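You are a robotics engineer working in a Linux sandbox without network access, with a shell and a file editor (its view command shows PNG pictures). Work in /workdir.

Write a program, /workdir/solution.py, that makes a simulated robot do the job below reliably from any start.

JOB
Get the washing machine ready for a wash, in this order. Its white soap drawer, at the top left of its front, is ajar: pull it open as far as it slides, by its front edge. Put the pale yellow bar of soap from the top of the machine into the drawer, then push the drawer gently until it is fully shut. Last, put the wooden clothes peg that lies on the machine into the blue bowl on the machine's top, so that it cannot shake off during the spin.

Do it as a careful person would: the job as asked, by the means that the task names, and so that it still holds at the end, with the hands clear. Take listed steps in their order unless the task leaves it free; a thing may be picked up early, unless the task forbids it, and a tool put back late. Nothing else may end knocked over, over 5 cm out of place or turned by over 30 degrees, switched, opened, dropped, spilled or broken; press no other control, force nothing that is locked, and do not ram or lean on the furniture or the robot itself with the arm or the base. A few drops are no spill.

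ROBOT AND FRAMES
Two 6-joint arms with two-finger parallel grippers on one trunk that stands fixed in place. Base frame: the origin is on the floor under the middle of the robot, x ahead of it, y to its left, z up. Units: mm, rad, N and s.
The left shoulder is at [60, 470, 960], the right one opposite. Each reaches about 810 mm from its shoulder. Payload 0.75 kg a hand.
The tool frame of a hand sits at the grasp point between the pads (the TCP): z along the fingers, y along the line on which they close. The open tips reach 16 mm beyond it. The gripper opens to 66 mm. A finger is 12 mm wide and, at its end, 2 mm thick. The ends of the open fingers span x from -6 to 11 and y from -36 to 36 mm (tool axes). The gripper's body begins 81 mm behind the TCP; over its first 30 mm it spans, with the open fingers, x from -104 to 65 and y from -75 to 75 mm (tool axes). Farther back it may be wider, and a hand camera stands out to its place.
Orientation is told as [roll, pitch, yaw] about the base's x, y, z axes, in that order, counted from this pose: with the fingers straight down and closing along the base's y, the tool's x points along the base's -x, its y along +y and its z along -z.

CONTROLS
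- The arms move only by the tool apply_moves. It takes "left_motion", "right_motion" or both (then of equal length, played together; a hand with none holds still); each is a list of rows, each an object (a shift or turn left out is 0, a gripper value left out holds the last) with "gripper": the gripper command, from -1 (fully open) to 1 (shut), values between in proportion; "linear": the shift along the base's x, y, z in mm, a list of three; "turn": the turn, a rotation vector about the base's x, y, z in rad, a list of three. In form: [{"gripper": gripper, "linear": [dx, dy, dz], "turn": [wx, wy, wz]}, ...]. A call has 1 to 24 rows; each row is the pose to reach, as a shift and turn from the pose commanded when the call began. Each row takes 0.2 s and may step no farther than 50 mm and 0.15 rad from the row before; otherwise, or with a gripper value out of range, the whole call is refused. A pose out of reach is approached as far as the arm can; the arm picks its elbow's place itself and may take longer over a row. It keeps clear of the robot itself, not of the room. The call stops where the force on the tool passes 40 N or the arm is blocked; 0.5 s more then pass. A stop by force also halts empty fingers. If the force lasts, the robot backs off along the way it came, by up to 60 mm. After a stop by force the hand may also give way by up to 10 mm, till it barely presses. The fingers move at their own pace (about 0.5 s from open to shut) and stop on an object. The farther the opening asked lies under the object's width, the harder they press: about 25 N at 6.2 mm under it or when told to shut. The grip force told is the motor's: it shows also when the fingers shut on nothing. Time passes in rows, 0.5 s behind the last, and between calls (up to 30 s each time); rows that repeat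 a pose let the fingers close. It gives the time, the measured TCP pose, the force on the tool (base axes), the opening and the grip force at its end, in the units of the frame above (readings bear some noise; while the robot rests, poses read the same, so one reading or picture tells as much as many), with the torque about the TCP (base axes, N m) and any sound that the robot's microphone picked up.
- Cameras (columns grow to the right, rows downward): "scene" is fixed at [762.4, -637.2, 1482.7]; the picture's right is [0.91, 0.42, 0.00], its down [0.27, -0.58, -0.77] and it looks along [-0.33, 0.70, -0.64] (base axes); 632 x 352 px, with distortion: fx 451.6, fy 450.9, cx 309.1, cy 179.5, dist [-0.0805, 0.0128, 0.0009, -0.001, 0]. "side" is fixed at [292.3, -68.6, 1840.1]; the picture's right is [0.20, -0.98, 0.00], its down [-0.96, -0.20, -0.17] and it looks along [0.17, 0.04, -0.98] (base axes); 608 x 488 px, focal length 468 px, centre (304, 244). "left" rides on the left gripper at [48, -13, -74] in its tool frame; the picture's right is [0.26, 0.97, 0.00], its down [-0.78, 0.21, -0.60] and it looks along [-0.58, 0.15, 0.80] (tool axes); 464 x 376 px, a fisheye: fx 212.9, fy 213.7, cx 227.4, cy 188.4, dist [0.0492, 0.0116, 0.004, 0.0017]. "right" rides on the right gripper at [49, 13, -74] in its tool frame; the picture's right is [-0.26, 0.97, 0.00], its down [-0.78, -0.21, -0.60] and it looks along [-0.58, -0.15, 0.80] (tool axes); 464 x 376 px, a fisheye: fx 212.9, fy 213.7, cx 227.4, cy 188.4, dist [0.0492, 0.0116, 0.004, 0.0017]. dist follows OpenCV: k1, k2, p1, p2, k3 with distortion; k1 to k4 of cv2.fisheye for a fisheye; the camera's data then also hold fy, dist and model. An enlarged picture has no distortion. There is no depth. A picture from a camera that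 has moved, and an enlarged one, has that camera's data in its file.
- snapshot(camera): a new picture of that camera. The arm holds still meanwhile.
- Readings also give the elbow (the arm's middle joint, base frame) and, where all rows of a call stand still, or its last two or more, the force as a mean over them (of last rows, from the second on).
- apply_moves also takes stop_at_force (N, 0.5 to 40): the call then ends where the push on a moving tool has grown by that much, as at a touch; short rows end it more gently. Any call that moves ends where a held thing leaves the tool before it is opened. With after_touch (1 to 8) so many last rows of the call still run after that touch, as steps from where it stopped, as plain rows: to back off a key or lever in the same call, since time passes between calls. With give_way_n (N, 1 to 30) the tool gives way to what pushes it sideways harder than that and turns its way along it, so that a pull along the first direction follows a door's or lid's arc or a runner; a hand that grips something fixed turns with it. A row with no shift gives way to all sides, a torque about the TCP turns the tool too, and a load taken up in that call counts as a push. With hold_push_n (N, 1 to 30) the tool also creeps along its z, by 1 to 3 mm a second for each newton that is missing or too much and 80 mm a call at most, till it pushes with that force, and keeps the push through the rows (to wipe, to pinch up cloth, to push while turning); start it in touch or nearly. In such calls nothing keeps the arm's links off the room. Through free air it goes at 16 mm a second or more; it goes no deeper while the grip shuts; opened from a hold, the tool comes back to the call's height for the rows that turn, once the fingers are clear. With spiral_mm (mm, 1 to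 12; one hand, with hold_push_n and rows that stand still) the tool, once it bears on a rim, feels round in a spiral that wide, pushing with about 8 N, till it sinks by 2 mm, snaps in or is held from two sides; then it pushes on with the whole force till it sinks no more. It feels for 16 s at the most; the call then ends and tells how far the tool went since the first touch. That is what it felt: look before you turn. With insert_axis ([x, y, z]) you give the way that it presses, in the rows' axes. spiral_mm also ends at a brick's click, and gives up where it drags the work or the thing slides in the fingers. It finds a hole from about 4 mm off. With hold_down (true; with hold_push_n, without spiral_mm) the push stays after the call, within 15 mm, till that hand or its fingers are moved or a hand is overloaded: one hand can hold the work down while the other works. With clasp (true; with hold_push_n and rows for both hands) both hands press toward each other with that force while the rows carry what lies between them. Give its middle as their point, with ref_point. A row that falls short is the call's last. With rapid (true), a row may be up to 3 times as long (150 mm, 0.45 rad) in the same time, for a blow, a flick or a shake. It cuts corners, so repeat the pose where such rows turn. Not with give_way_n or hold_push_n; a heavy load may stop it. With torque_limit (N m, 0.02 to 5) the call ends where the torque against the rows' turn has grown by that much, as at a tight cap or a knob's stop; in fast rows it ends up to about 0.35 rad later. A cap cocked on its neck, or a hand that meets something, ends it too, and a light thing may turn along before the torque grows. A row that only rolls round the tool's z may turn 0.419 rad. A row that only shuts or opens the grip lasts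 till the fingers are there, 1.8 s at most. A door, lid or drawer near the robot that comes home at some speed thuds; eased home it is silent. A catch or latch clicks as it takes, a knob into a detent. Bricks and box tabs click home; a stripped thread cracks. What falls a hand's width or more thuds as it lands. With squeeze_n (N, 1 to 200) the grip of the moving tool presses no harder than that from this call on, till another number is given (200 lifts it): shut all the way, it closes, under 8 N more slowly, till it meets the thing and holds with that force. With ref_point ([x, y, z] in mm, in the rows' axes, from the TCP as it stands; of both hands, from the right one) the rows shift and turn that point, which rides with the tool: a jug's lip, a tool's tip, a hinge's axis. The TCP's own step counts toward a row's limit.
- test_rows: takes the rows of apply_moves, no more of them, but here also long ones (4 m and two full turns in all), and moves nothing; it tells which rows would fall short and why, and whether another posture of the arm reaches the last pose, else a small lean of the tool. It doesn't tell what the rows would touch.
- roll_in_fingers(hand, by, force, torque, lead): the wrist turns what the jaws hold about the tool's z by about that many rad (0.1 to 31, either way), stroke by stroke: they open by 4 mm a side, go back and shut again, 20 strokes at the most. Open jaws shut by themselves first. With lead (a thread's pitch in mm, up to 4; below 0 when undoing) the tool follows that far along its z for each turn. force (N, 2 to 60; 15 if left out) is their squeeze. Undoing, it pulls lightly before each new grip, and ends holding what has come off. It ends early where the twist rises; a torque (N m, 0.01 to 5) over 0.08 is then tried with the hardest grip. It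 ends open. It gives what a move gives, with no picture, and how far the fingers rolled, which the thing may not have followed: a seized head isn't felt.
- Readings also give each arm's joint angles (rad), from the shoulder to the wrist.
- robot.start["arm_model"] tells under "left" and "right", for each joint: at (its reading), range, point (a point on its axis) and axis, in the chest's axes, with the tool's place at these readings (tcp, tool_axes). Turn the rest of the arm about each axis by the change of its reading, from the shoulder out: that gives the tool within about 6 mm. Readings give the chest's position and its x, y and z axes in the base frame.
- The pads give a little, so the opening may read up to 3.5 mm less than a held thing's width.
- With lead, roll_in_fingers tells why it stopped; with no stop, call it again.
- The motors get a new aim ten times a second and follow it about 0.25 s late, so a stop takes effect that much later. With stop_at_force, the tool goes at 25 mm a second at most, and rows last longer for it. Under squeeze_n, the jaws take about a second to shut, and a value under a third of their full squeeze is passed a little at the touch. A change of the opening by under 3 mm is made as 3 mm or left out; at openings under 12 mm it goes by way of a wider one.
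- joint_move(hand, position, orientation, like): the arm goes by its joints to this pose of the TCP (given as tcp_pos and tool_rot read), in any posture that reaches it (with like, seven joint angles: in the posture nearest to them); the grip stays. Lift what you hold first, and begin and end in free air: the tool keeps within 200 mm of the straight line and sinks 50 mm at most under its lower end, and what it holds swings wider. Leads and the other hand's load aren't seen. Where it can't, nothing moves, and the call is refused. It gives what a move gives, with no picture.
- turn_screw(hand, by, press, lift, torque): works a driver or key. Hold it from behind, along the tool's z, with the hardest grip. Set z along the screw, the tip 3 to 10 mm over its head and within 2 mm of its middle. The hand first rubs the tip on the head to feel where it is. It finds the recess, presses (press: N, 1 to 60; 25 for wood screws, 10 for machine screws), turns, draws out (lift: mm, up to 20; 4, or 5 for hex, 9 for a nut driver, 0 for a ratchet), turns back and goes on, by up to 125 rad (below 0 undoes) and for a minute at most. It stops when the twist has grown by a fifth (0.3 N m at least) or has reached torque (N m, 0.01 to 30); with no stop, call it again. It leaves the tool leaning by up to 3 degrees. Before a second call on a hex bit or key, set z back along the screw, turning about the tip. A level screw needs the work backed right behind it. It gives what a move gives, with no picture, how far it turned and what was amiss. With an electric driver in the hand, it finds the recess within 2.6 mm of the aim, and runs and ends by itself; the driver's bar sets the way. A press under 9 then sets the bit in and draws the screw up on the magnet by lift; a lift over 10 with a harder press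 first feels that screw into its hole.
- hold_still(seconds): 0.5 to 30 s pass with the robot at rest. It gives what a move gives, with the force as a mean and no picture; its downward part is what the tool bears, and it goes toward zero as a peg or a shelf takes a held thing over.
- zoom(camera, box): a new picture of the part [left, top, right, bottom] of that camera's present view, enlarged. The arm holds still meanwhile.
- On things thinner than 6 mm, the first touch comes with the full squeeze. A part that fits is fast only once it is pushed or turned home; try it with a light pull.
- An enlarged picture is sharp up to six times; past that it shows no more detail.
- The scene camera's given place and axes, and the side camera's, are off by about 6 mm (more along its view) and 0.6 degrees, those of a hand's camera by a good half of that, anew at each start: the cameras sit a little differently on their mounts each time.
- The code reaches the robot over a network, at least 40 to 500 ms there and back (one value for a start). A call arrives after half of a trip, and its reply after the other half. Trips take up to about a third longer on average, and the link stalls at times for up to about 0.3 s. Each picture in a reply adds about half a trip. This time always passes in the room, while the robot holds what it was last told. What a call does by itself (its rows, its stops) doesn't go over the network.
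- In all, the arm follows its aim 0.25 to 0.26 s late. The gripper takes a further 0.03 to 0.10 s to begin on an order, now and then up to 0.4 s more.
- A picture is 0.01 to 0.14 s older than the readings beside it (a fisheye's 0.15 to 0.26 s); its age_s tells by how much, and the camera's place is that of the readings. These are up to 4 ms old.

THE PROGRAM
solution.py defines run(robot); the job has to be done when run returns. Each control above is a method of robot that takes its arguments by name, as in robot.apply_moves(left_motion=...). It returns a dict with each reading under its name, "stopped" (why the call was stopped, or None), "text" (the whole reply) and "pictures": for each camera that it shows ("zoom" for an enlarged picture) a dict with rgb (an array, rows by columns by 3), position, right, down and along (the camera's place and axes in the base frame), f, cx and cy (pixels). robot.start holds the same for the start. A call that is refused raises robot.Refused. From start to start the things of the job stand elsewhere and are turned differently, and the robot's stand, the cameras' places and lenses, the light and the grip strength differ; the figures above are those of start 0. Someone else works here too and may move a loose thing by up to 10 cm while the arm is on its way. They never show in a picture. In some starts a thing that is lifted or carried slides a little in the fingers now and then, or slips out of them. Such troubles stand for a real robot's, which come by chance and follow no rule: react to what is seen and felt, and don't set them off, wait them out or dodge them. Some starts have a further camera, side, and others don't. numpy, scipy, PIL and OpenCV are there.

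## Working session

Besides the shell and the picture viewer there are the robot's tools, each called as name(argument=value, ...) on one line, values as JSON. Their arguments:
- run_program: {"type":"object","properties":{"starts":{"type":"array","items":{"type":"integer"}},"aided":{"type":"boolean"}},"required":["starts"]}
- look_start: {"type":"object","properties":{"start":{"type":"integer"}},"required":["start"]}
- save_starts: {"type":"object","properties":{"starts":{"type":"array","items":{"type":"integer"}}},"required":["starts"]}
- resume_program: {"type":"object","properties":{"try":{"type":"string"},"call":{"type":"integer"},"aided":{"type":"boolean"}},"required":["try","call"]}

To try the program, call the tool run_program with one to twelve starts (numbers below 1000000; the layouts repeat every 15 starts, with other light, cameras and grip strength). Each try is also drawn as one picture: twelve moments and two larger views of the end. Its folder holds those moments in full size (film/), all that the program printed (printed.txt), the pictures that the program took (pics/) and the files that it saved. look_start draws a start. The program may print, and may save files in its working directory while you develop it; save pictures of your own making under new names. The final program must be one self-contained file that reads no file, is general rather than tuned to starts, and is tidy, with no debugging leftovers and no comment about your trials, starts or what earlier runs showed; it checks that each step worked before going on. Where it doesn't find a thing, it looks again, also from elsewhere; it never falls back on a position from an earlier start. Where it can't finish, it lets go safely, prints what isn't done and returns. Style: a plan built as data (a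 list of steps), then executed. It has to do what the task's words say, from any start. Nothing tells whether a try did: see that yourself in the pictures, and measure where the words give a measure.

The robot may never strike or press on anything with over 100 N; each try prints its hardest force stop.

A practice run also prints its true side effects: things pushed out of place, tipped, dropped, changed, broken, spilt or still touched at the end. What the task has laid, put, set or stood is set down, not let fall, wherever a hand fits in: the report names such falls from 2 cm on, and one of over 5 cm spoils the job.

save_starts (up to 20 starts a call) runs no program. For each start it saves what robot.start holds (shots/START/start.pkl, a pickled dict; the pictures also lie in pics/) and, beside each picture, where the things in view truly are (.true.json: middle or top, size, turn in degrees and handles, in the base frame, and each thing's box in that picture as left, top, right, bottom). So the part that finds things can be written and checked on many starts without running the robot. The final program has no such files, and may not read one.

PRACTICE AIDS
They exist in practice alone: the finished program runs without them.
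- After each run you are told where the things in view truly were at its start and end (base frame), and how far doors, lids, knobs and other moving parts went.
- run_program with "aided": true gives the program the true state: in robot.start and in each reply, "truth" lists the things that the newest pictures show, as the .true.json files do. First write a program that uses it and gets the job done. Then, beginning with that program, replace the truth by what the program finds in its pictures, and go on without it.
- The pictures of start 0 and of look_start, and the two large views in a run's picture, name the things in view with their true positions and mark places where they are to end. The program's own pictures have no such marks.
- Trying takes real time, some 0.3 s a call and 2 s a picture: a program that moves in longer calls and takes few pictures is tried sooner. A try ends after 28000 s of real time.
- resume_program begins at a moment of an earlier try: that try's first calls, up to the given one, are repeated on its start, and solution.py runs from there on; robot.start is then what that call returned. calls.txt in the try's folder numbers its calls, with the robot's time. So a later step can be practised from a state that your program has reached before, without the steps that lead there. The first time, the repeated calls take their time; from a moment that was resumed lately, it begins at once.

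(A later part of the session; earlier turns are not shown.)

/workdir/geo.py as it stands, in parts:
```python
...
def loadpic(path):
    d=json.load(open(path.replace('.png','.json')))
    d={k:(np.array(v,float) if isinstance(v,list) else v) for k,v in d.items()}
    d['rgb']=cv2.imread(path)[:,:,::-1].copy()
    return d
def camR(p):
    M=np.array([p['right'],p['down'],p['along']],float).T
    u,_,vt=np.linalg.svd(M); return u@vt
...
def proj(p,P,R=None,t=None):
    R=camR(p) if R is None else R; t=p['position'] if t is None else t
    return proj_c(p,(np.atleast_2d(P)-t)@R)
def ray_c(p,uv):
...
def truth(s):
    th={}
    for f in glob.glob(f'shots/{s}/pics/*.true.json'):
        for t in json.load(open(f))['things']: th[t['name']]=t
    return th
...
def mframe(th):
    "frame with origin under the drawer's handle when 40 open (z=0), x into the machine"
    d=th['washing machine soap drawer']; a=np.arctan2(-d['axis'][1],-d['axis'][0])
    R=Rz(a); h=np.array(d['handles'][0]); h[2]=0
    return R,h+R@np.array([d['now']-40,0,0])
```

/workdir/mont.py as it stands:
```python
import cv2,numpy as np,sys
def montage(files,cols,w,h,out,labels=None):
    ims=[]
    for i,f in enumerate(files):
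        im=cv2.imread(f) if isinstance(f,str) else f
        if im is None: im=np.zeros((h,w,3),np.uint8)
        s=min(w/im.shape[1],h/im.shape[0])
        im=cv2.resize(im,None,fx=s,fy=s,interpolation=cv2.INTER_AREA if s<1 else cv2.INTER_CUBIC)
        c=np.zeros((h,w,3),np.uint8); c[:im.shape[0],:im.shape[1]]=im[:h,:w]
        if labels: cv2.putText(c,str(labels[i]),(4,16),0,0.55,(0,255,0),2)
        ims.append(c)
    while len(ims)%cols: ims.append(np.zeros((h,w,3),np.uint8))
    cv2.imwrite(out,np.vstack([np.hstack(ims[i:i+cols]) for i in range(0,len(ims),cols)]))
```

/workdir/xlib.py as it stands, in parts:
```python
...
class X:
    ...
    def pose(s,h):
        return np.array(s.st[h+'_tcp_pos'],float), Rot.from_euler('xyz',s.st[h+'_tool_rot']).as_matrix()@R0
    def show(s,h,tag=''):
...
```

View /workdir/view/z.png

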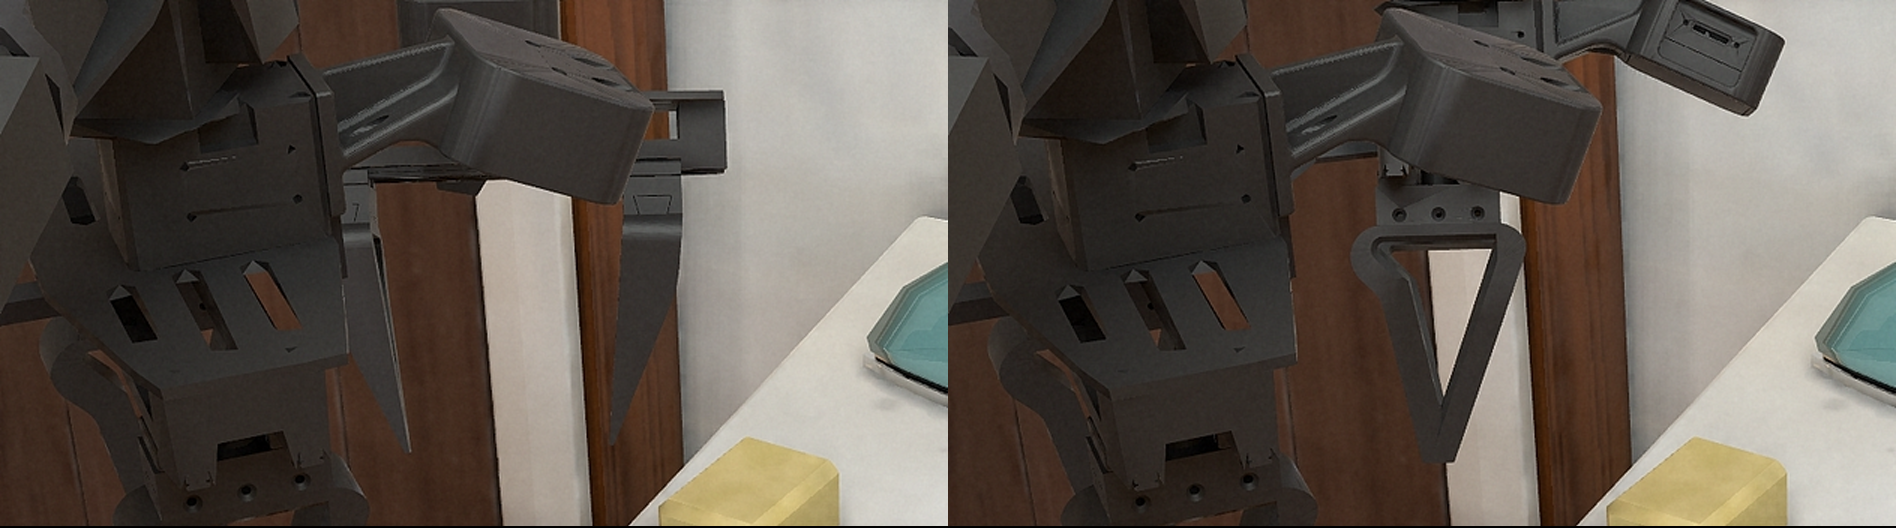

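View /workdir/view/a.png

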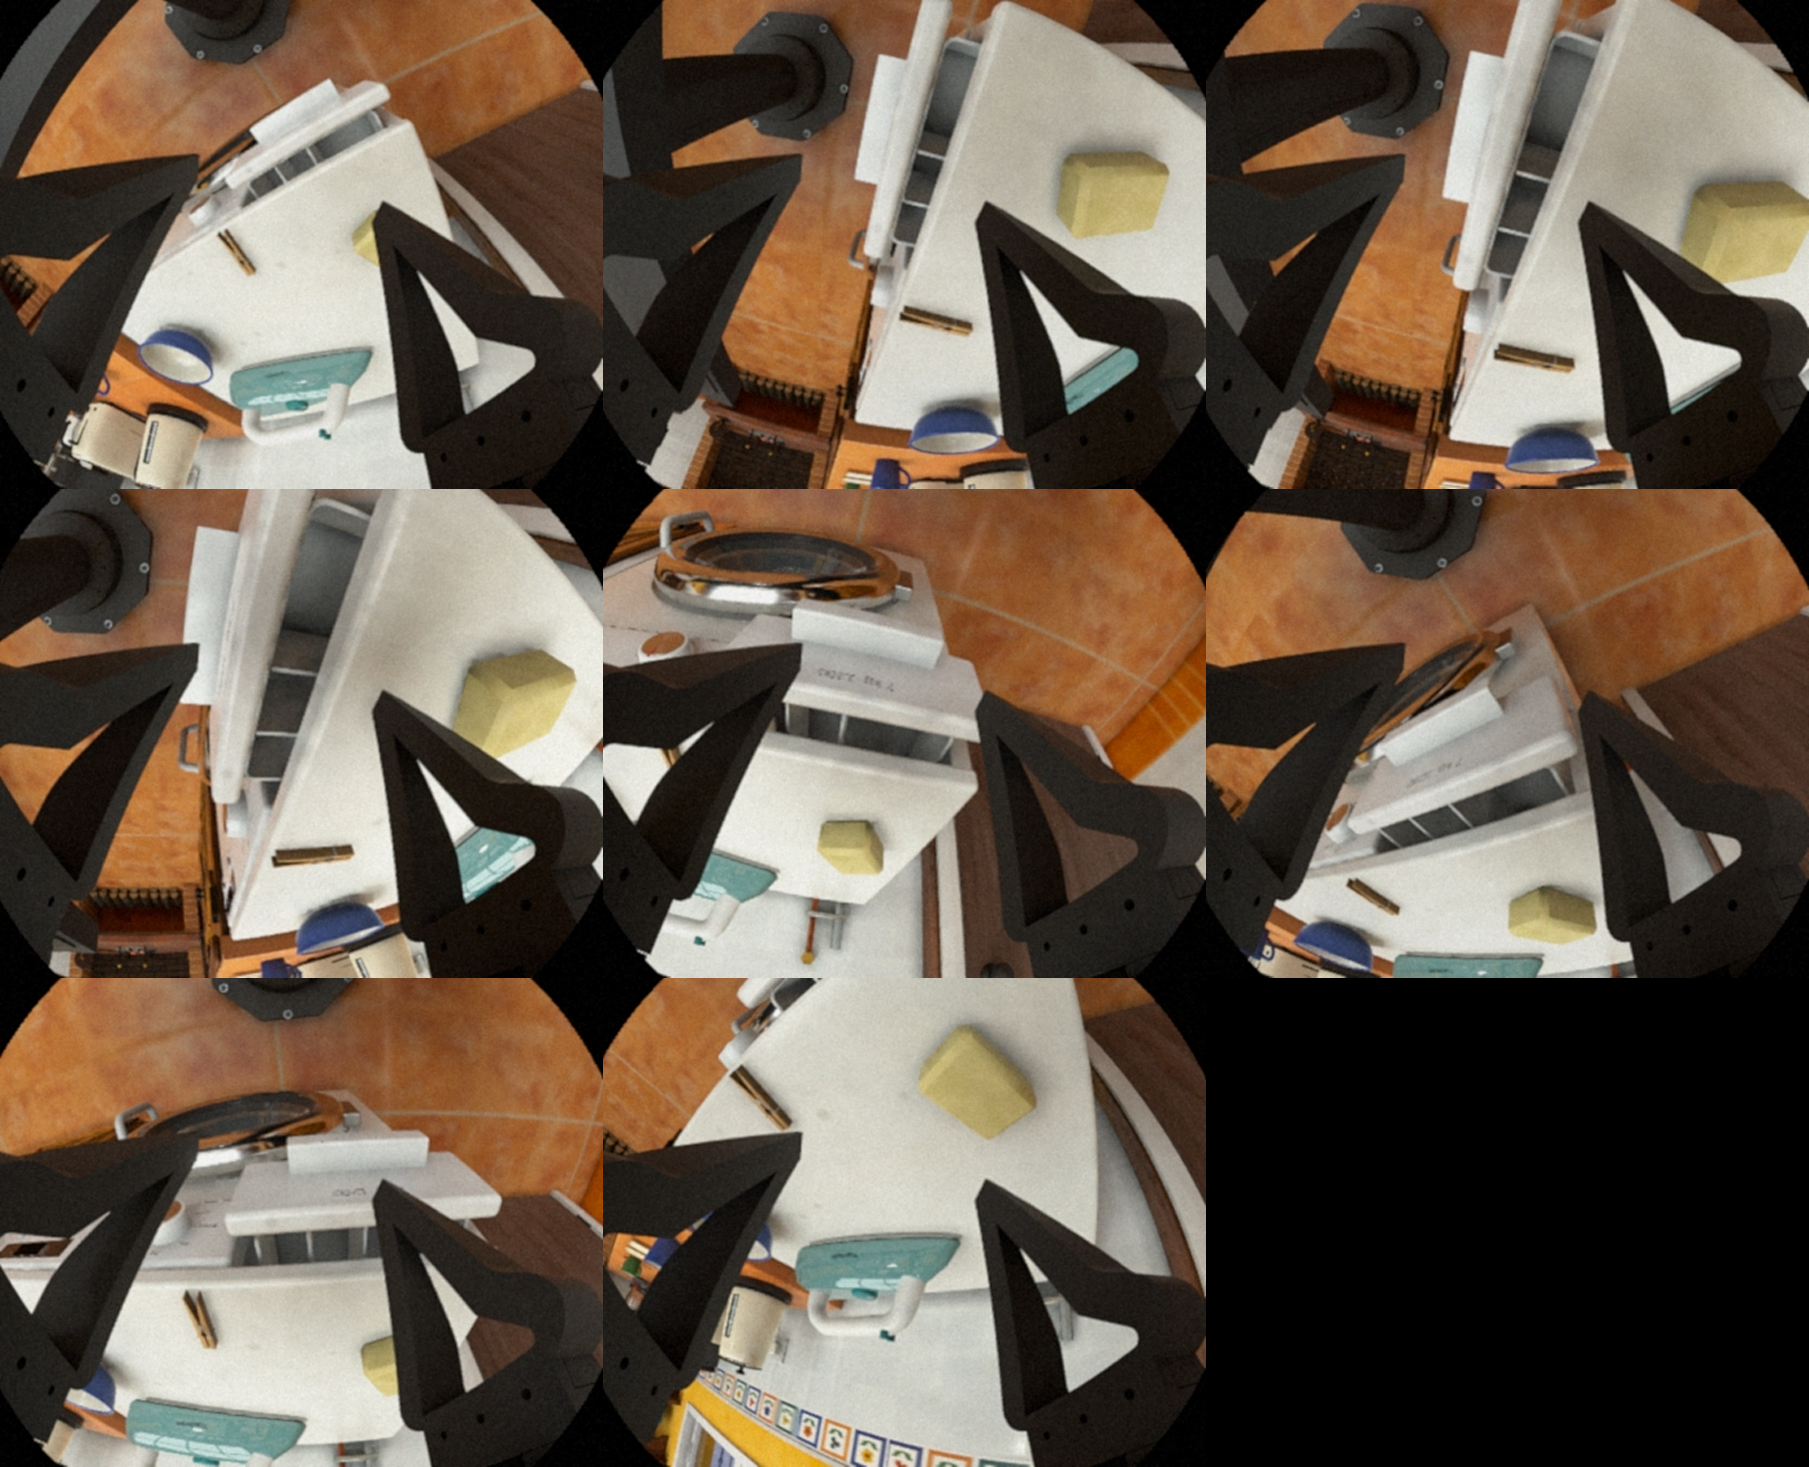

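```bash
cd /workdir; cat >> geo.py <<'E'
def grid(im,s=2,step=20,x0=0,y0=0):
    im=cv2.resize(np.ascontiguousarray(im),None,fx=s,fy=s,interpolation=cv2.INTER_CUBIC)
    for x in range(0,im.shape[1]//s,step):
        cv2.line(im,(int((x+.5)*s),0),(int((x+.5)*s),8),(0,255,0),1)
        if x%(2*step)==0: cv2.putText(im,str(x+x0),(x*s-10,20),0,.4,(0,255,0),1)
    for y in range(0,im.shape[0]//s,step):
        cv2.line(im,(0,int((y+.5)*s)),(8,int((y+.5)*s)),(0,255,0),1)
        if y%(2*step)==0: cv2.putText(im,str(y+y0),(10,y*s+4),0,.4,(0,255,0),1)
    return im
def save(path,rgb): cv2.imwrite(path,np.ascontiguousarray(rgb[:,:,::-1]))
E
python3 -c "
from geo import *
a=loadpic('runs/004_start14/pics/001_zoom.png')['rgb'][0:260,200:632]
b=loadpic('runs/004_start0/pics/004_zoom.png')['rgb'][80:340,100:532]
save('view/a.png',np.vstack([grid(a,3,20,200,0),grid(b,3,20,100,80)]))
"
```

```text
(no output)
```

View /workdir/view/a.png

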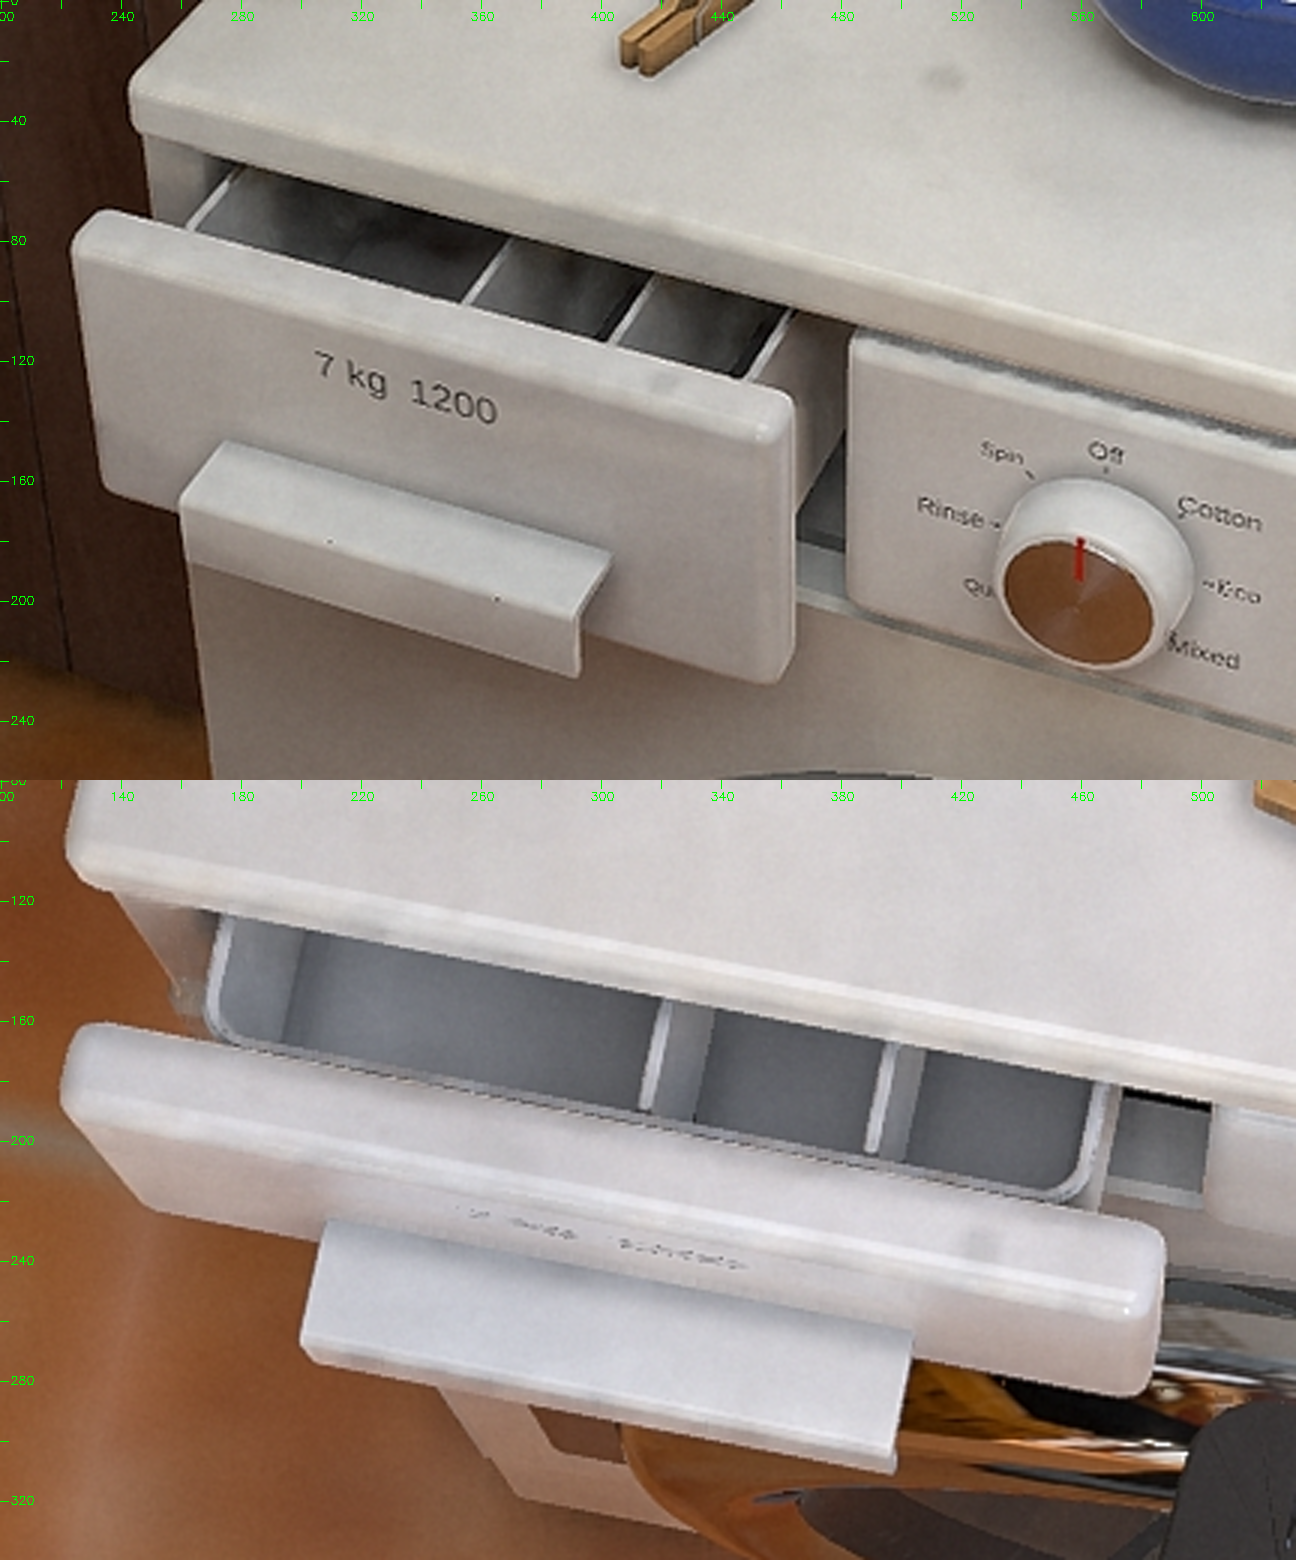

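```bash
cd /workdir; cat > ba1.py <<'E'
from geo import *
def MF(s):
    R,t=mframe(truth(s)); return R,t+R@np.array([64,107.5,0])
views={'A':(loadpic('runs/004_start14/pics/001_zoom.png'),MF(14),lambda X,Y:(200+X/3-.33,Y/3-.33)),
'B':(loadpic('runs/004_start0/pics/004_zoom.png'),MF(0),lambda X,Y:(100+X/3-.33,80+(Y-780)/3-.33)),
'C':(loadpic('runs/004_start14/pics/004_zoom.png'),MF(14),lambda X,Y:(X,Y-488)),
'D':(loadpic('runs/004_start0/pics/001_zoom.png'),MF(0),lambda X,Y:(X,Y-976))}
P=dict(pf=-40,pb=-20,pl=-3,pr=-205,pt=828,pz=725,hf=-66,hl=-50,hr=-165,ht=760,hb=742,tz=832,wl=-20,d1=-105,d2=-148,wr=-190,wt=812,dt=805,fz=745,r=4)
X_,Y_,Z_=np.eye(3)
def obs(p):
    g=type('o',(),p); r=g.r
    pts=[('A',(226,441),(g.pf,g.hl,g.ht)),('A',(611,552),(g.pf,g.hr,g.ht)),('A',(574,617),(g.hf,g.hr,g.ht)),('A',(181,499),(g.hf,g.hl,g.ht)),('A',(579,676),(g.hf,g.hr,g.hb)),('A',(186,560),(g.hf,g.hl,g.hb)),
     ('B',(327,1220),(g.pf,g.hl,g.ht)),('B',(912,1331),(g.pf,g.hr,g.ht)),('B',(893,1455),(g.hf,g.hr,g.ht)),('B',(300,1342),(g.hf,g.hl,g.ht)),('B',(895,1473),(g.hf,g.hr,g.hb)),('B',(316,1362),(g.hf,g.hl,g.hb)),('C',(177,709),(g.hf,g.hr,g.ht))]
    L=[('A',[(110,211),(780,390)],(g.pb-r,0,g.pt-r),Y_,r),('A',[(72,250),(103,480)],(g.pf+r,g.pl-r,0),Z_,r),('A',[(115,494),(760,683)],(g.pf+r,0,g.pz+r),Y_,r),('A',[(795,420),(796,640)],(g.pb-r,g.pr+r,0),Z_,r),
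    ('A',[(145,134),(850,325)],(r,0,g.tz+r),Y_,r),('A',[(200,0),(135,75)],(0,-r,850-r),X_,r),
    ('A',[(190,229),(240,168)],(0,g.wl,g.wt),X_,0),('A',[(468,302),(511,238)],(0,g.d1,g.dt),X_,0),('A',[(612,343),(655,275)],(0,g.d2,g.dt),X_,0),('A',[(750,379),(793,312)],(0,g.wr,g.wt),X_,0),
    ('B',[(100,1023),(1130,1221)],(g.pb-r,0,g.pt-r),Y_,r),('B',[(62,1085),(66,1055)],(0,g.pl-r,g.pt-r),X_,r),('B',[(70,1115),(145,1203)],(g.pf+r,g.pl-r,0),Z_,r),('B',[(160,1212),(1120,1395)],(g.pf+r,0,g.pz+r),Y_,r),('B',[(1165,1260)],(0,g.pr+r,g.pt-r),X_,r),
    ('B',[(77,780),(66,845)],(0,-r,850-r),X_,r),('B',[(115,890),(1200,1098)],(r,0,g.tz+r),Y_,r),
    ('B',[(228,914),(212,995)],(0,g.wl,g.wt),X_,0),('B',[(668,998),(646,1105)],(0,g.d1,g.dt),X_,0),('B',[(893,1043),(872,1150)],(0,g.d2,g.dt),X_,0),('B',[(1103,1083),(1088,1165)],(0,g.wr,g.wt),X_,0),
    ('B',[(305,930),(283,1040)],(0,g.wl-1,g.fz),X_,0),('B',[(714,1008),(695,1115)],(0,g.d1-1,g.fz),X_,0),('B',[(924,1048),(906,1158)],(0,g.d2-1,g.fz),X_,0),
    ('C',[(0,751),(490,967)],(r,0,850-r),Y_,r),('C',[(58,684),(510,875)],(g.pf+r,0,g.pt-r),Y_,r),('C',[(36,703)],(0,g.pr+r,g.pt-r),X_,r),('C',[(55,770)],(0,g.wr,g.wt),X_,0),('C',[(252,842)],(0,g.d1,g.dt),X_,0),('C',[(153,798)],(0,g.d2,g.dt),X_,0),('C',[(447,932)],(0,g.wl,g.wt),X_,0),('C',[(177,709),(410,809)],(g.hf,0,g.ht),Y_,0),
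    ('D',[(460,1043),(555,1064)],(0,-r,850-r),X_,r),('D',[(450,1047),(273,1326)],(r,0,850-r),Y_,r),('D',[(400,1060),(297,1215)],(g.pf+r,0,g.pt-r),Y_,r),('D',[(411,1057)],(0,g.pl-r,g.pt-r),X_,r)]
    return pts,L
def res(x):
    p=dict(zip(P,x)); pts,L=obs(p); out=[]; cams={}
    for i,(k,(pic,(R,t),cv)) in enumerate(views.items()):
        e=x[len(P)+6*i:len(P)+6*i+6]
        cams[k]=(R.T@Rot.from_rotvec(e[3:]/1000).as_matrix()@camR(pic),R.T@(pic['position']+e[:3]-t)); out+=list(e/np.array([6,6,6,10,10,10])*.5)
    for k,px,Q in pts:
        R,t=cams[k]; d=R@ray_c(views[k][0],views[k][2](*px))[0]; v=np.array(Q)-t; out+=list(v-d*(v@d))
    for k,pxs,Q,a,r in L:
        R,t=cams[k]
        for px in pxs:
            d=R@ray_c(views[k][0],views[k][2](*px))[0]; n=np.cross(d,a); n/=np.linalg.norm(n); dist=(np.array(Q)-t)@n
            if r:
                c=np.array([-30,-105,776]) if Q[0]<-10 or (Q[0]==0 and Q[2]<835) else np.array([200,-300,841])
                o=np.array(Q)-c; o=np.sign(o-a*(o@a)); dist+=r*np.sign(o@n)
            out.append(dist)
    out+=[(p['r']-4)*2,(p['hl']+p['hr'])/2+107.5,(p['ht']+p['hb'])/2-751]
    return np.array(out)
x0=np.r_[list(P.values()),np.zeros(24)]
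s=least_squares(res,x0,loss='soft_l1',f_scale=.5)
print({k:round(float(v),1) for k,v in zip(P,s.x)}); print(np.round(s.x[len(P):].reshape(4,6),1)); print(np.round(np.abs(s.fun).max(),1),s.fun.std())
E
python3 ba1.py
```

```text
{'pf': -42.5, 'pb': -23.5, 'pl': -2.5, 'pr': -214.5, 'pt': 821.1, 'pz': 726.9, 'hf': -68.2, 'hl': -47.7, 'hr': -167.4, 'ht': 762.6, 'hb': 740.0, 'tz': 825.0, 'wl': -25.2, 'd1': -111.3, 'd2': -155.3, 'wr': -196.5, 'wt': 811.7, 'dt': 810.8, 'fz': 738.6, 'r': 4.1}
[[ -7.1  -3.3   3.3  -5.9   4.1  -2.5]
 [ -0.2  -3.1  -7.8   2.5   2.  -11.3]
 [ -3.   -2.7  -0.8   0.6  -0.   -1.9]
 [  5.5  -1.3  -0.8   2.   11.9   5.8]]
2.7 0.41751888432424045
```

```bash
cd /workdir; cat > trk.py <<'E'
from geo import *
from scipy.ndimage import map_coordinates
R0=np.diag([-1.,1,-1])
def rv(v): return Rot.from_rotvec(np.array(v,float)).as_matrix()
PAR=dict(pf=-2.0,pb=16.5,pl=-2.5,pr=-213,pt=821,pz=727,hf=-27.5,hl=-47.5,hr=-167.5,ht=762,hb=740,tz=825,wl=-24,wr=-197.5,wt=812,D=580,W=595,dl=210,bx=16)
def boxes(d,g=PAR):
    # lo, hi, radius, use edges, dark
    return [([0,-g['W'],g['tz']],[g['D'],0,850],4,1),
     ([g['pf']-d,g['pr'],g['pz']],[g['pb']-d,g['pl'],g['pt']],4,1),
     ([g['hf']-d,g['hr'],g['hb']],[g['pf']-d+1,g['hl'],g['ht']],1,1),
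     ([g['bx'],-g['W']+1,10],[g['D'],-1,g['tz']],3,0),
     ([g['pb']-d,g['wr'],735],[g['bx'],g['wl'],g['wt']],0,2),
     ([-40,-520,200],[g['bx'],-75,660],0,0),([-15,-320,750],[5,-265,802],0,0),([0,-594,727],[20,-215,822],0,0)]
def hit(o,D,lo,hi):
    with np.errstate(divide='ignore',invalid='ignore'):
        a=(np.array(lo)-o)/D; b=(np.array(hi)-o)/D
    t0=np.minimum(a,b).max(1); t1=np.maximum(a,b).min(1)
    return np.where((t1>t0)&(t1>0),t0,np.inf)
def edges(o,d,g=PAR):
    B=boxes(d,g); P=[];T=[];N=[];I=[]
    for bi,(lo,hi,r,use) in enumerate(B):
        if use!=1: continue
        lo=np.array(lo,float)+r; hi=np.array(hi,float)-r
        for a in range(3):
            b,c=(a+1)%3,(a+2)%3
            for sb in (-1,1):
                for sc in (-1,1):
                    q=np.zeros(3); q[b]=hi[b] if sb>0 else lo[b]; q[c]=hi[c] if sc>0 else lo[c]
                    if (sb*(o[b]-q[b])>0)==(sc*(o[c]-q[c])>0): continue
                    if bi==0 and a==1 and q[0]>100: continue
                    ts=[];t=lo[a]+2
                    while t<hi[a]-2:
                        ts.append(t); q[a]=t; t+=max(2,np.linalg.norm(q-o)*.025)
                    if not ts: continue
                    Q=np.tile(q,(len(ts),1)); Q[:,a]=ts; e=np.eye(3)[a]
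                    n=np.cross(e,Q[0]-o); n/=np.linalg.norm(n)
                    if n[b]*sb+n[c]*sc<0: n=-n
                    P.append(Q+r*n); T.append(np.tile(e,(len(ts),1))); N.append(np.tile(n,(len(ts),1))); I+=[bi]*len(ts)
    P,T,N,I=np.vstack(P),np.vstack(T),np.vstack(N),np.array(I)
    dist=np.linalg.norm(P-o,axis=1)
    D=P+N*(dist*.012)[:,None]-o; D2=P-N*.3-o
    H=np.array([hit(o,D,b[0],b[1]) for b in B]); H[I,np.arange(len(I))]=np.inf
    H2=np.array([hit(o,D2,b[0],b[1]) for b in B]); H2[I,np.arange(len(I))]=np.inf
    first=H.argmin(0); t=H.min(0)
    Q=o+D*np.where(np.isfinite(t),t,0)[:,None]
    gap=(first==4)&(Q[:,2]>g['wt']-.1)&(t>1)
    ok=(H2.min(0)>1)&(~np.isfinite(t)|gap)
    return P[ok],T[ok],N[ok],np.where(gap[ok],I[ok]+10,I[ok])
def tool(st,h): return Rot.from_euler('xyz',st[h+'_tool_rot']).as_matrix()@R0, np.array(st[h+'_tcp_pos'],float)
def fingermask(pic,Rt,pt,opening,grow=10):
    m=np.zeros(pic['rgb'].shape[:2],np.uint8)
    for sg in (-1,1):
        for s0,s1 in ((0,20),(20,40),(40,55),(55,70),(70,100)):
            V=[]
            for s in np.linspace(s0,s1,4):
                w=min(4+.38*s,29)
                for x in np.linspace(-w,w,5):
                    for y in (0,min(2+.38*s,25)): V.append([x,sg*(opening/2+y),16-s])
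            uv=proj(pic,np.array(V)@Rt.T+pt); cv2.fillConvexPoly(m,cv2.convexHull(uv.astype(np.int32)),1)
    H,W=m.shape; yy,xx=np.mgrid[:H,:W]
    m[np.hypot(xx-pic['cx'],yy-pic['cy'])>pic['f']*1.1]=1
    m=cv2.dilate(m,cv2.getStructuringElement(2,(2*grow+1,2*grow+1)))
    return m>0
def samp(im,uv): return map_coordinates(im,[uv[...,1],uv[...,0]],order=1,mode='nearest')
def fit(pic,R,t,d,mask,g=PAR,sig=(15,15,15,.07,.07,.07),stages=(40,30,20,12,8,5,3,3,3),piv=None,vis=None,ret=False):
    rgb=pic['rgb'].astype(np.float32); B=rgb.min(2); white=np.percentile(B[~mask],90)
    B=cv2.GaussianBlur(B/white,(0,0),.7); bad=mask.astype(np.float32); bad[:2]=bad[-2:]=1; bad[:,:2]=bad[:,-2:]=1
    R0_,t0=R,t; x=np.zeros(6); piv=t if piv is None else piv
    def pose(x): Q=rv(x[3:]); return Q@R0_, piv+Q@(t0-piv)+x[:3]
    for L in stages:
        R,t=pose(x); P,T,N,I=edges(t,d,g)
        uv=proj(pic,P,R,t); tv=proj(pic,P+T*.5,R,t)-uv; n=np.stack([-tv[:,1],tv[:,0]],1); n/=np.linalg.norm(n,axis=1,keepdims=True)
        n*=np.sign(((proj(pic,P+N*.5,R,t)-uv)*n).sum(1))[:,None]
        k=max(1,min(6,L//4)); s=np.arange(-L-k,L+k+.01,.5); S=uv[:,None]+s[None,:,None]*n[:,None]
        V=samp(B,S); Bd=samp(bad,S)>0
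        C=np.c_[np.zeros(len(V)),np.cumsum(V,1)]; CB=np.c_[np.zeros(len(V)),np.cumsum(Bd,1)]; K=2*k; idx=np.arange(K,len(s)-K)
        G=((C[:,idx]-C[:,idx-K])-(C[:,idx+K+1]-C[:,idx+1]))/K; G[(CB[:,idx+K+1]-CB[:,idx-K])>0]=0
        j=(G*np.exp(-.5*(s[idx]/L)**2)).argmax(1); ar=np.arange(len(j)); gm=G[ar,j]; jj=np.clip(j,1,len(idx)-2)
        a,b,c=G[ar,jj-1],G[ar,jj],G[ar,jj+1]; off=s[idx][jj]+.5*np.clip(.5*(a-c)/np.minimum(a-2*b+c,-1e-6),-1,1)
        vis_=~Bd[:,len(s)//2]
        ok=(gm>.06)&(j==jj)&(a>0)&(c>0); tgt=(uv+off[:,None]*n)[ok]; Pn,nn=P[ok],n[ok]; w=np.minimum(gm[ok]/.2,1)
        sc=max(.5,L/5)
        for it in range(5):
            f=lambda x:((proj(pic,Pn,*pose(x))-tgt)*nn).sum(1)
            r=f(x); J=np.stack([(f(x+np.eye(6)[i]*e)-r)/e for i,e in enumerate([.01]*3+[1e-4]*3)],1)
            W=w/(1+(r/sc)**2)/(sc*3)**2; A=J.T@(J*W[:,None])+np.diag(1/np.array(sig)**2)
            x=x-np.linalg.solve(A,J.T@(W*r)+x/np.array(sig)**2)
    r=f(x); R,t=pose(x)
    if vis is not None:
        im=cv2.resize(pic['rgb'],None,fx=2,fy=2); im[cv2.resize(mask.astype(np.uint8),None,fx=2,fy=2)>0]//=2
        for p in proj(pic,P,R,t)[vis_]: cv2.circle(im,(int(p[0]*2+1),int(p[1]*2+1)),2,(255,0,0),-1)
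        for p in tgt[abs(r)<1]: cv2.circle(im,(int(p[0]*2+1),int(p[1]*2+1)),2,(0,255,0),-1)
        vis.append(im[:,:,::-1].copy())
    if ret: return R,t,Pn,tgt,nn,I[ok],r
    return R,t,x,(abs(r)<1).sum(),vis_.sum(),np.sqrt(np.diag(np.linalg.inv(A)))
def MF(s):
    R,t=mframe(truth(s%15)); return R,t+R@np.array([64,107.5,0])
E
cat > t1.py <<'E'
from trk import *
from mont import montage
import sys
np.set_printoptions(suppress=True,linewidth=200)
vis=[]
for run,s in (('005_start3',3),('005_start14',14)):
    log=pickle.load(open(f'runs/{run}/log.pkl','rb')); MR,Mt=MF(s)
    for what,st,pics in log:
        if what[0]!='snap': continue
        pic=pics['left']; Rt,pt=tool(st,'left'); m=fingermask(pic,Rt,pt,st['left_opening'])
        R,t,x,n,nv,sd=fit(pic,MR.T@camR(pic),MR.T@(pic['position']-Mt),40,m,piv=MR.T@(pt-Mt),vis=vis)
        print(s,'dp',np.round(MR@x[:3],1),'dr',np.round(np.degrees(MR@x[3:]),1),n,nv,np.round(sd[:3],1),np.round(np.degrees(sd[3:]),1),st['left_joint angles'])
montage(vis,4,490,400,'view/a.png')
E
python3 t1.py
```

```text
3 dp [ 1.1 -0.8  1.1] dr [ 0.1  1.3 -1.9] 85 104 [4.4 6.3 5. ] [1.1 0.9 0.4] [0.855, 0.836, 0.0, 0.269, 0.005, 2.03, 0.066]
3 dp [-0.6 -1.8 -8.3] dr [-0.8  1.1 -0.8] 129 166 [1.4 1.7 2.1] [0.4 0.5 0.2] [0.819, 0.784, 0.0, 0.728, 0.002, 1.646, -0.763]
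3 dp [-0.5 -1.2 -2.8] dr [-0.5  0.4 -0.1] 123 163 [1.4 1.3 2. ] [0.4 0.6 0.2] [0.817, 0.761, 0.0, 0.918, -0.002, 1.457, -0.752]
3 dp [-5.6 -1.4  1. ] dr [ 1.1 -3.   0.9] 97 145 [1.6 1.2 1.4] [0.4 0.7 0.4] [0.906, 0.644, 0.0, 1.246, -0.272, 1.073, -0.557]
3 dp [ 3.4 11.4 -4.7] dr [ 0.9  1.1 -0.5] 101 107 [2.8 3.4 2.1] [0.9 0.6 0.7] [0.995, 0.51, 0.0, 1.391, -0.187, 1.145, 1.073]
3 dp [  7.3  -2.1 -15.5] dr [-3.5 -1.  -2.4] 64 77 [ 2.8 14.9  4.7] [1.  1.8 1. ] [0.805, 0.414, 0.0, 1.609, 0.007, 1.127, 0.012]
3 dp [ 4.7  3.5 -5.3] dr [ 0.7  0.9 -0.1] 59 62 [2.9 5.1 2.8] [1.3 0.9 1. ] [0.991, 0.799, 0.0, 0.846, -0.007, 1.489, 0.649]
3 dp [ 5.5 -1.7 -7.9] dr [ 1.4  2.3 -0.8] 63 75 [2.4 5.9 4.2] [1.5 1.  0.3] [0.7, 0.714, 0.0, 0.752, 0.044, 1.251, -0.098]
14 dp [-0.2  1.2  1. ] dr [ 2.7  0.5 -1.2] 95 104 [3.8 5.8 4.9] [1.  0.7 0.4] [0.92, 0.759, 0.0, 0.426, 0.0, 1.958, 0.918]
14 dp [ 0.8  3.9 -3.7] dr [ 2.2 -0.3 -1.5] 156 177 [1.7 1.9 2.4] [0.5 0.6 0.2] [0.855, 0.644, 0.0, 0.96, 0.009, 1.553, 0.063]
14 dp [ 0.2  2.1 -0.1] dr [ 3.2 -0.7 -1.3] 143 171 [1.2 1.3 1.8] [0.4 0.5 0.2] [0.862, 0.634, 0.0, 1.141, 0.0, 1.351, 0.079]
14 dp [ 1.7  4.6 -0.1] dr [ 2.  -0.4 -1.1] 121 152 [0.9 0.9 1. ] [0.3 0.5 0.2] [0.97, 0.705, 0.0, 1.129, -0.309, 1.37, 0.257]
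14 dp [-5.1  1.4 -0.1] dr [ 2.7 -0.3 -1.6] 67 86 [4.5 3.9 2.9] [1.2 0.7 1.1] [1.066, 0.771, 0.0, 0.96, -0.195, 1.489, 1.878]
14 dp [-0.3  1.4  1.8] dr [ 2.5  1.5 -0.4] 65 71 [ 3.  14.9  5.4] [1.1 2.  1.1] [1.021, 0.445, 0.0, 1.557, 0.01, 1.145, 1.012]
14 dp [-3.2  5.4 -4.9] dr [ 3.   0.2 -0.9] 63 65 [2.1 4.4 2.7] [1.  0.9 0.8] [0.976, 1.103, 0.0, 0.255, -0.012, 1.766, 1.403]
14 dp [1.7 7.3 0.8] dr [ 1.2  0.7 -0.3] 71 75 [ 3.2  8.  11.6] [1.7 1.3 0.3] [0.796, 0.38, 0.0, 1.307, -0.325, 1.171, 0.874]
```

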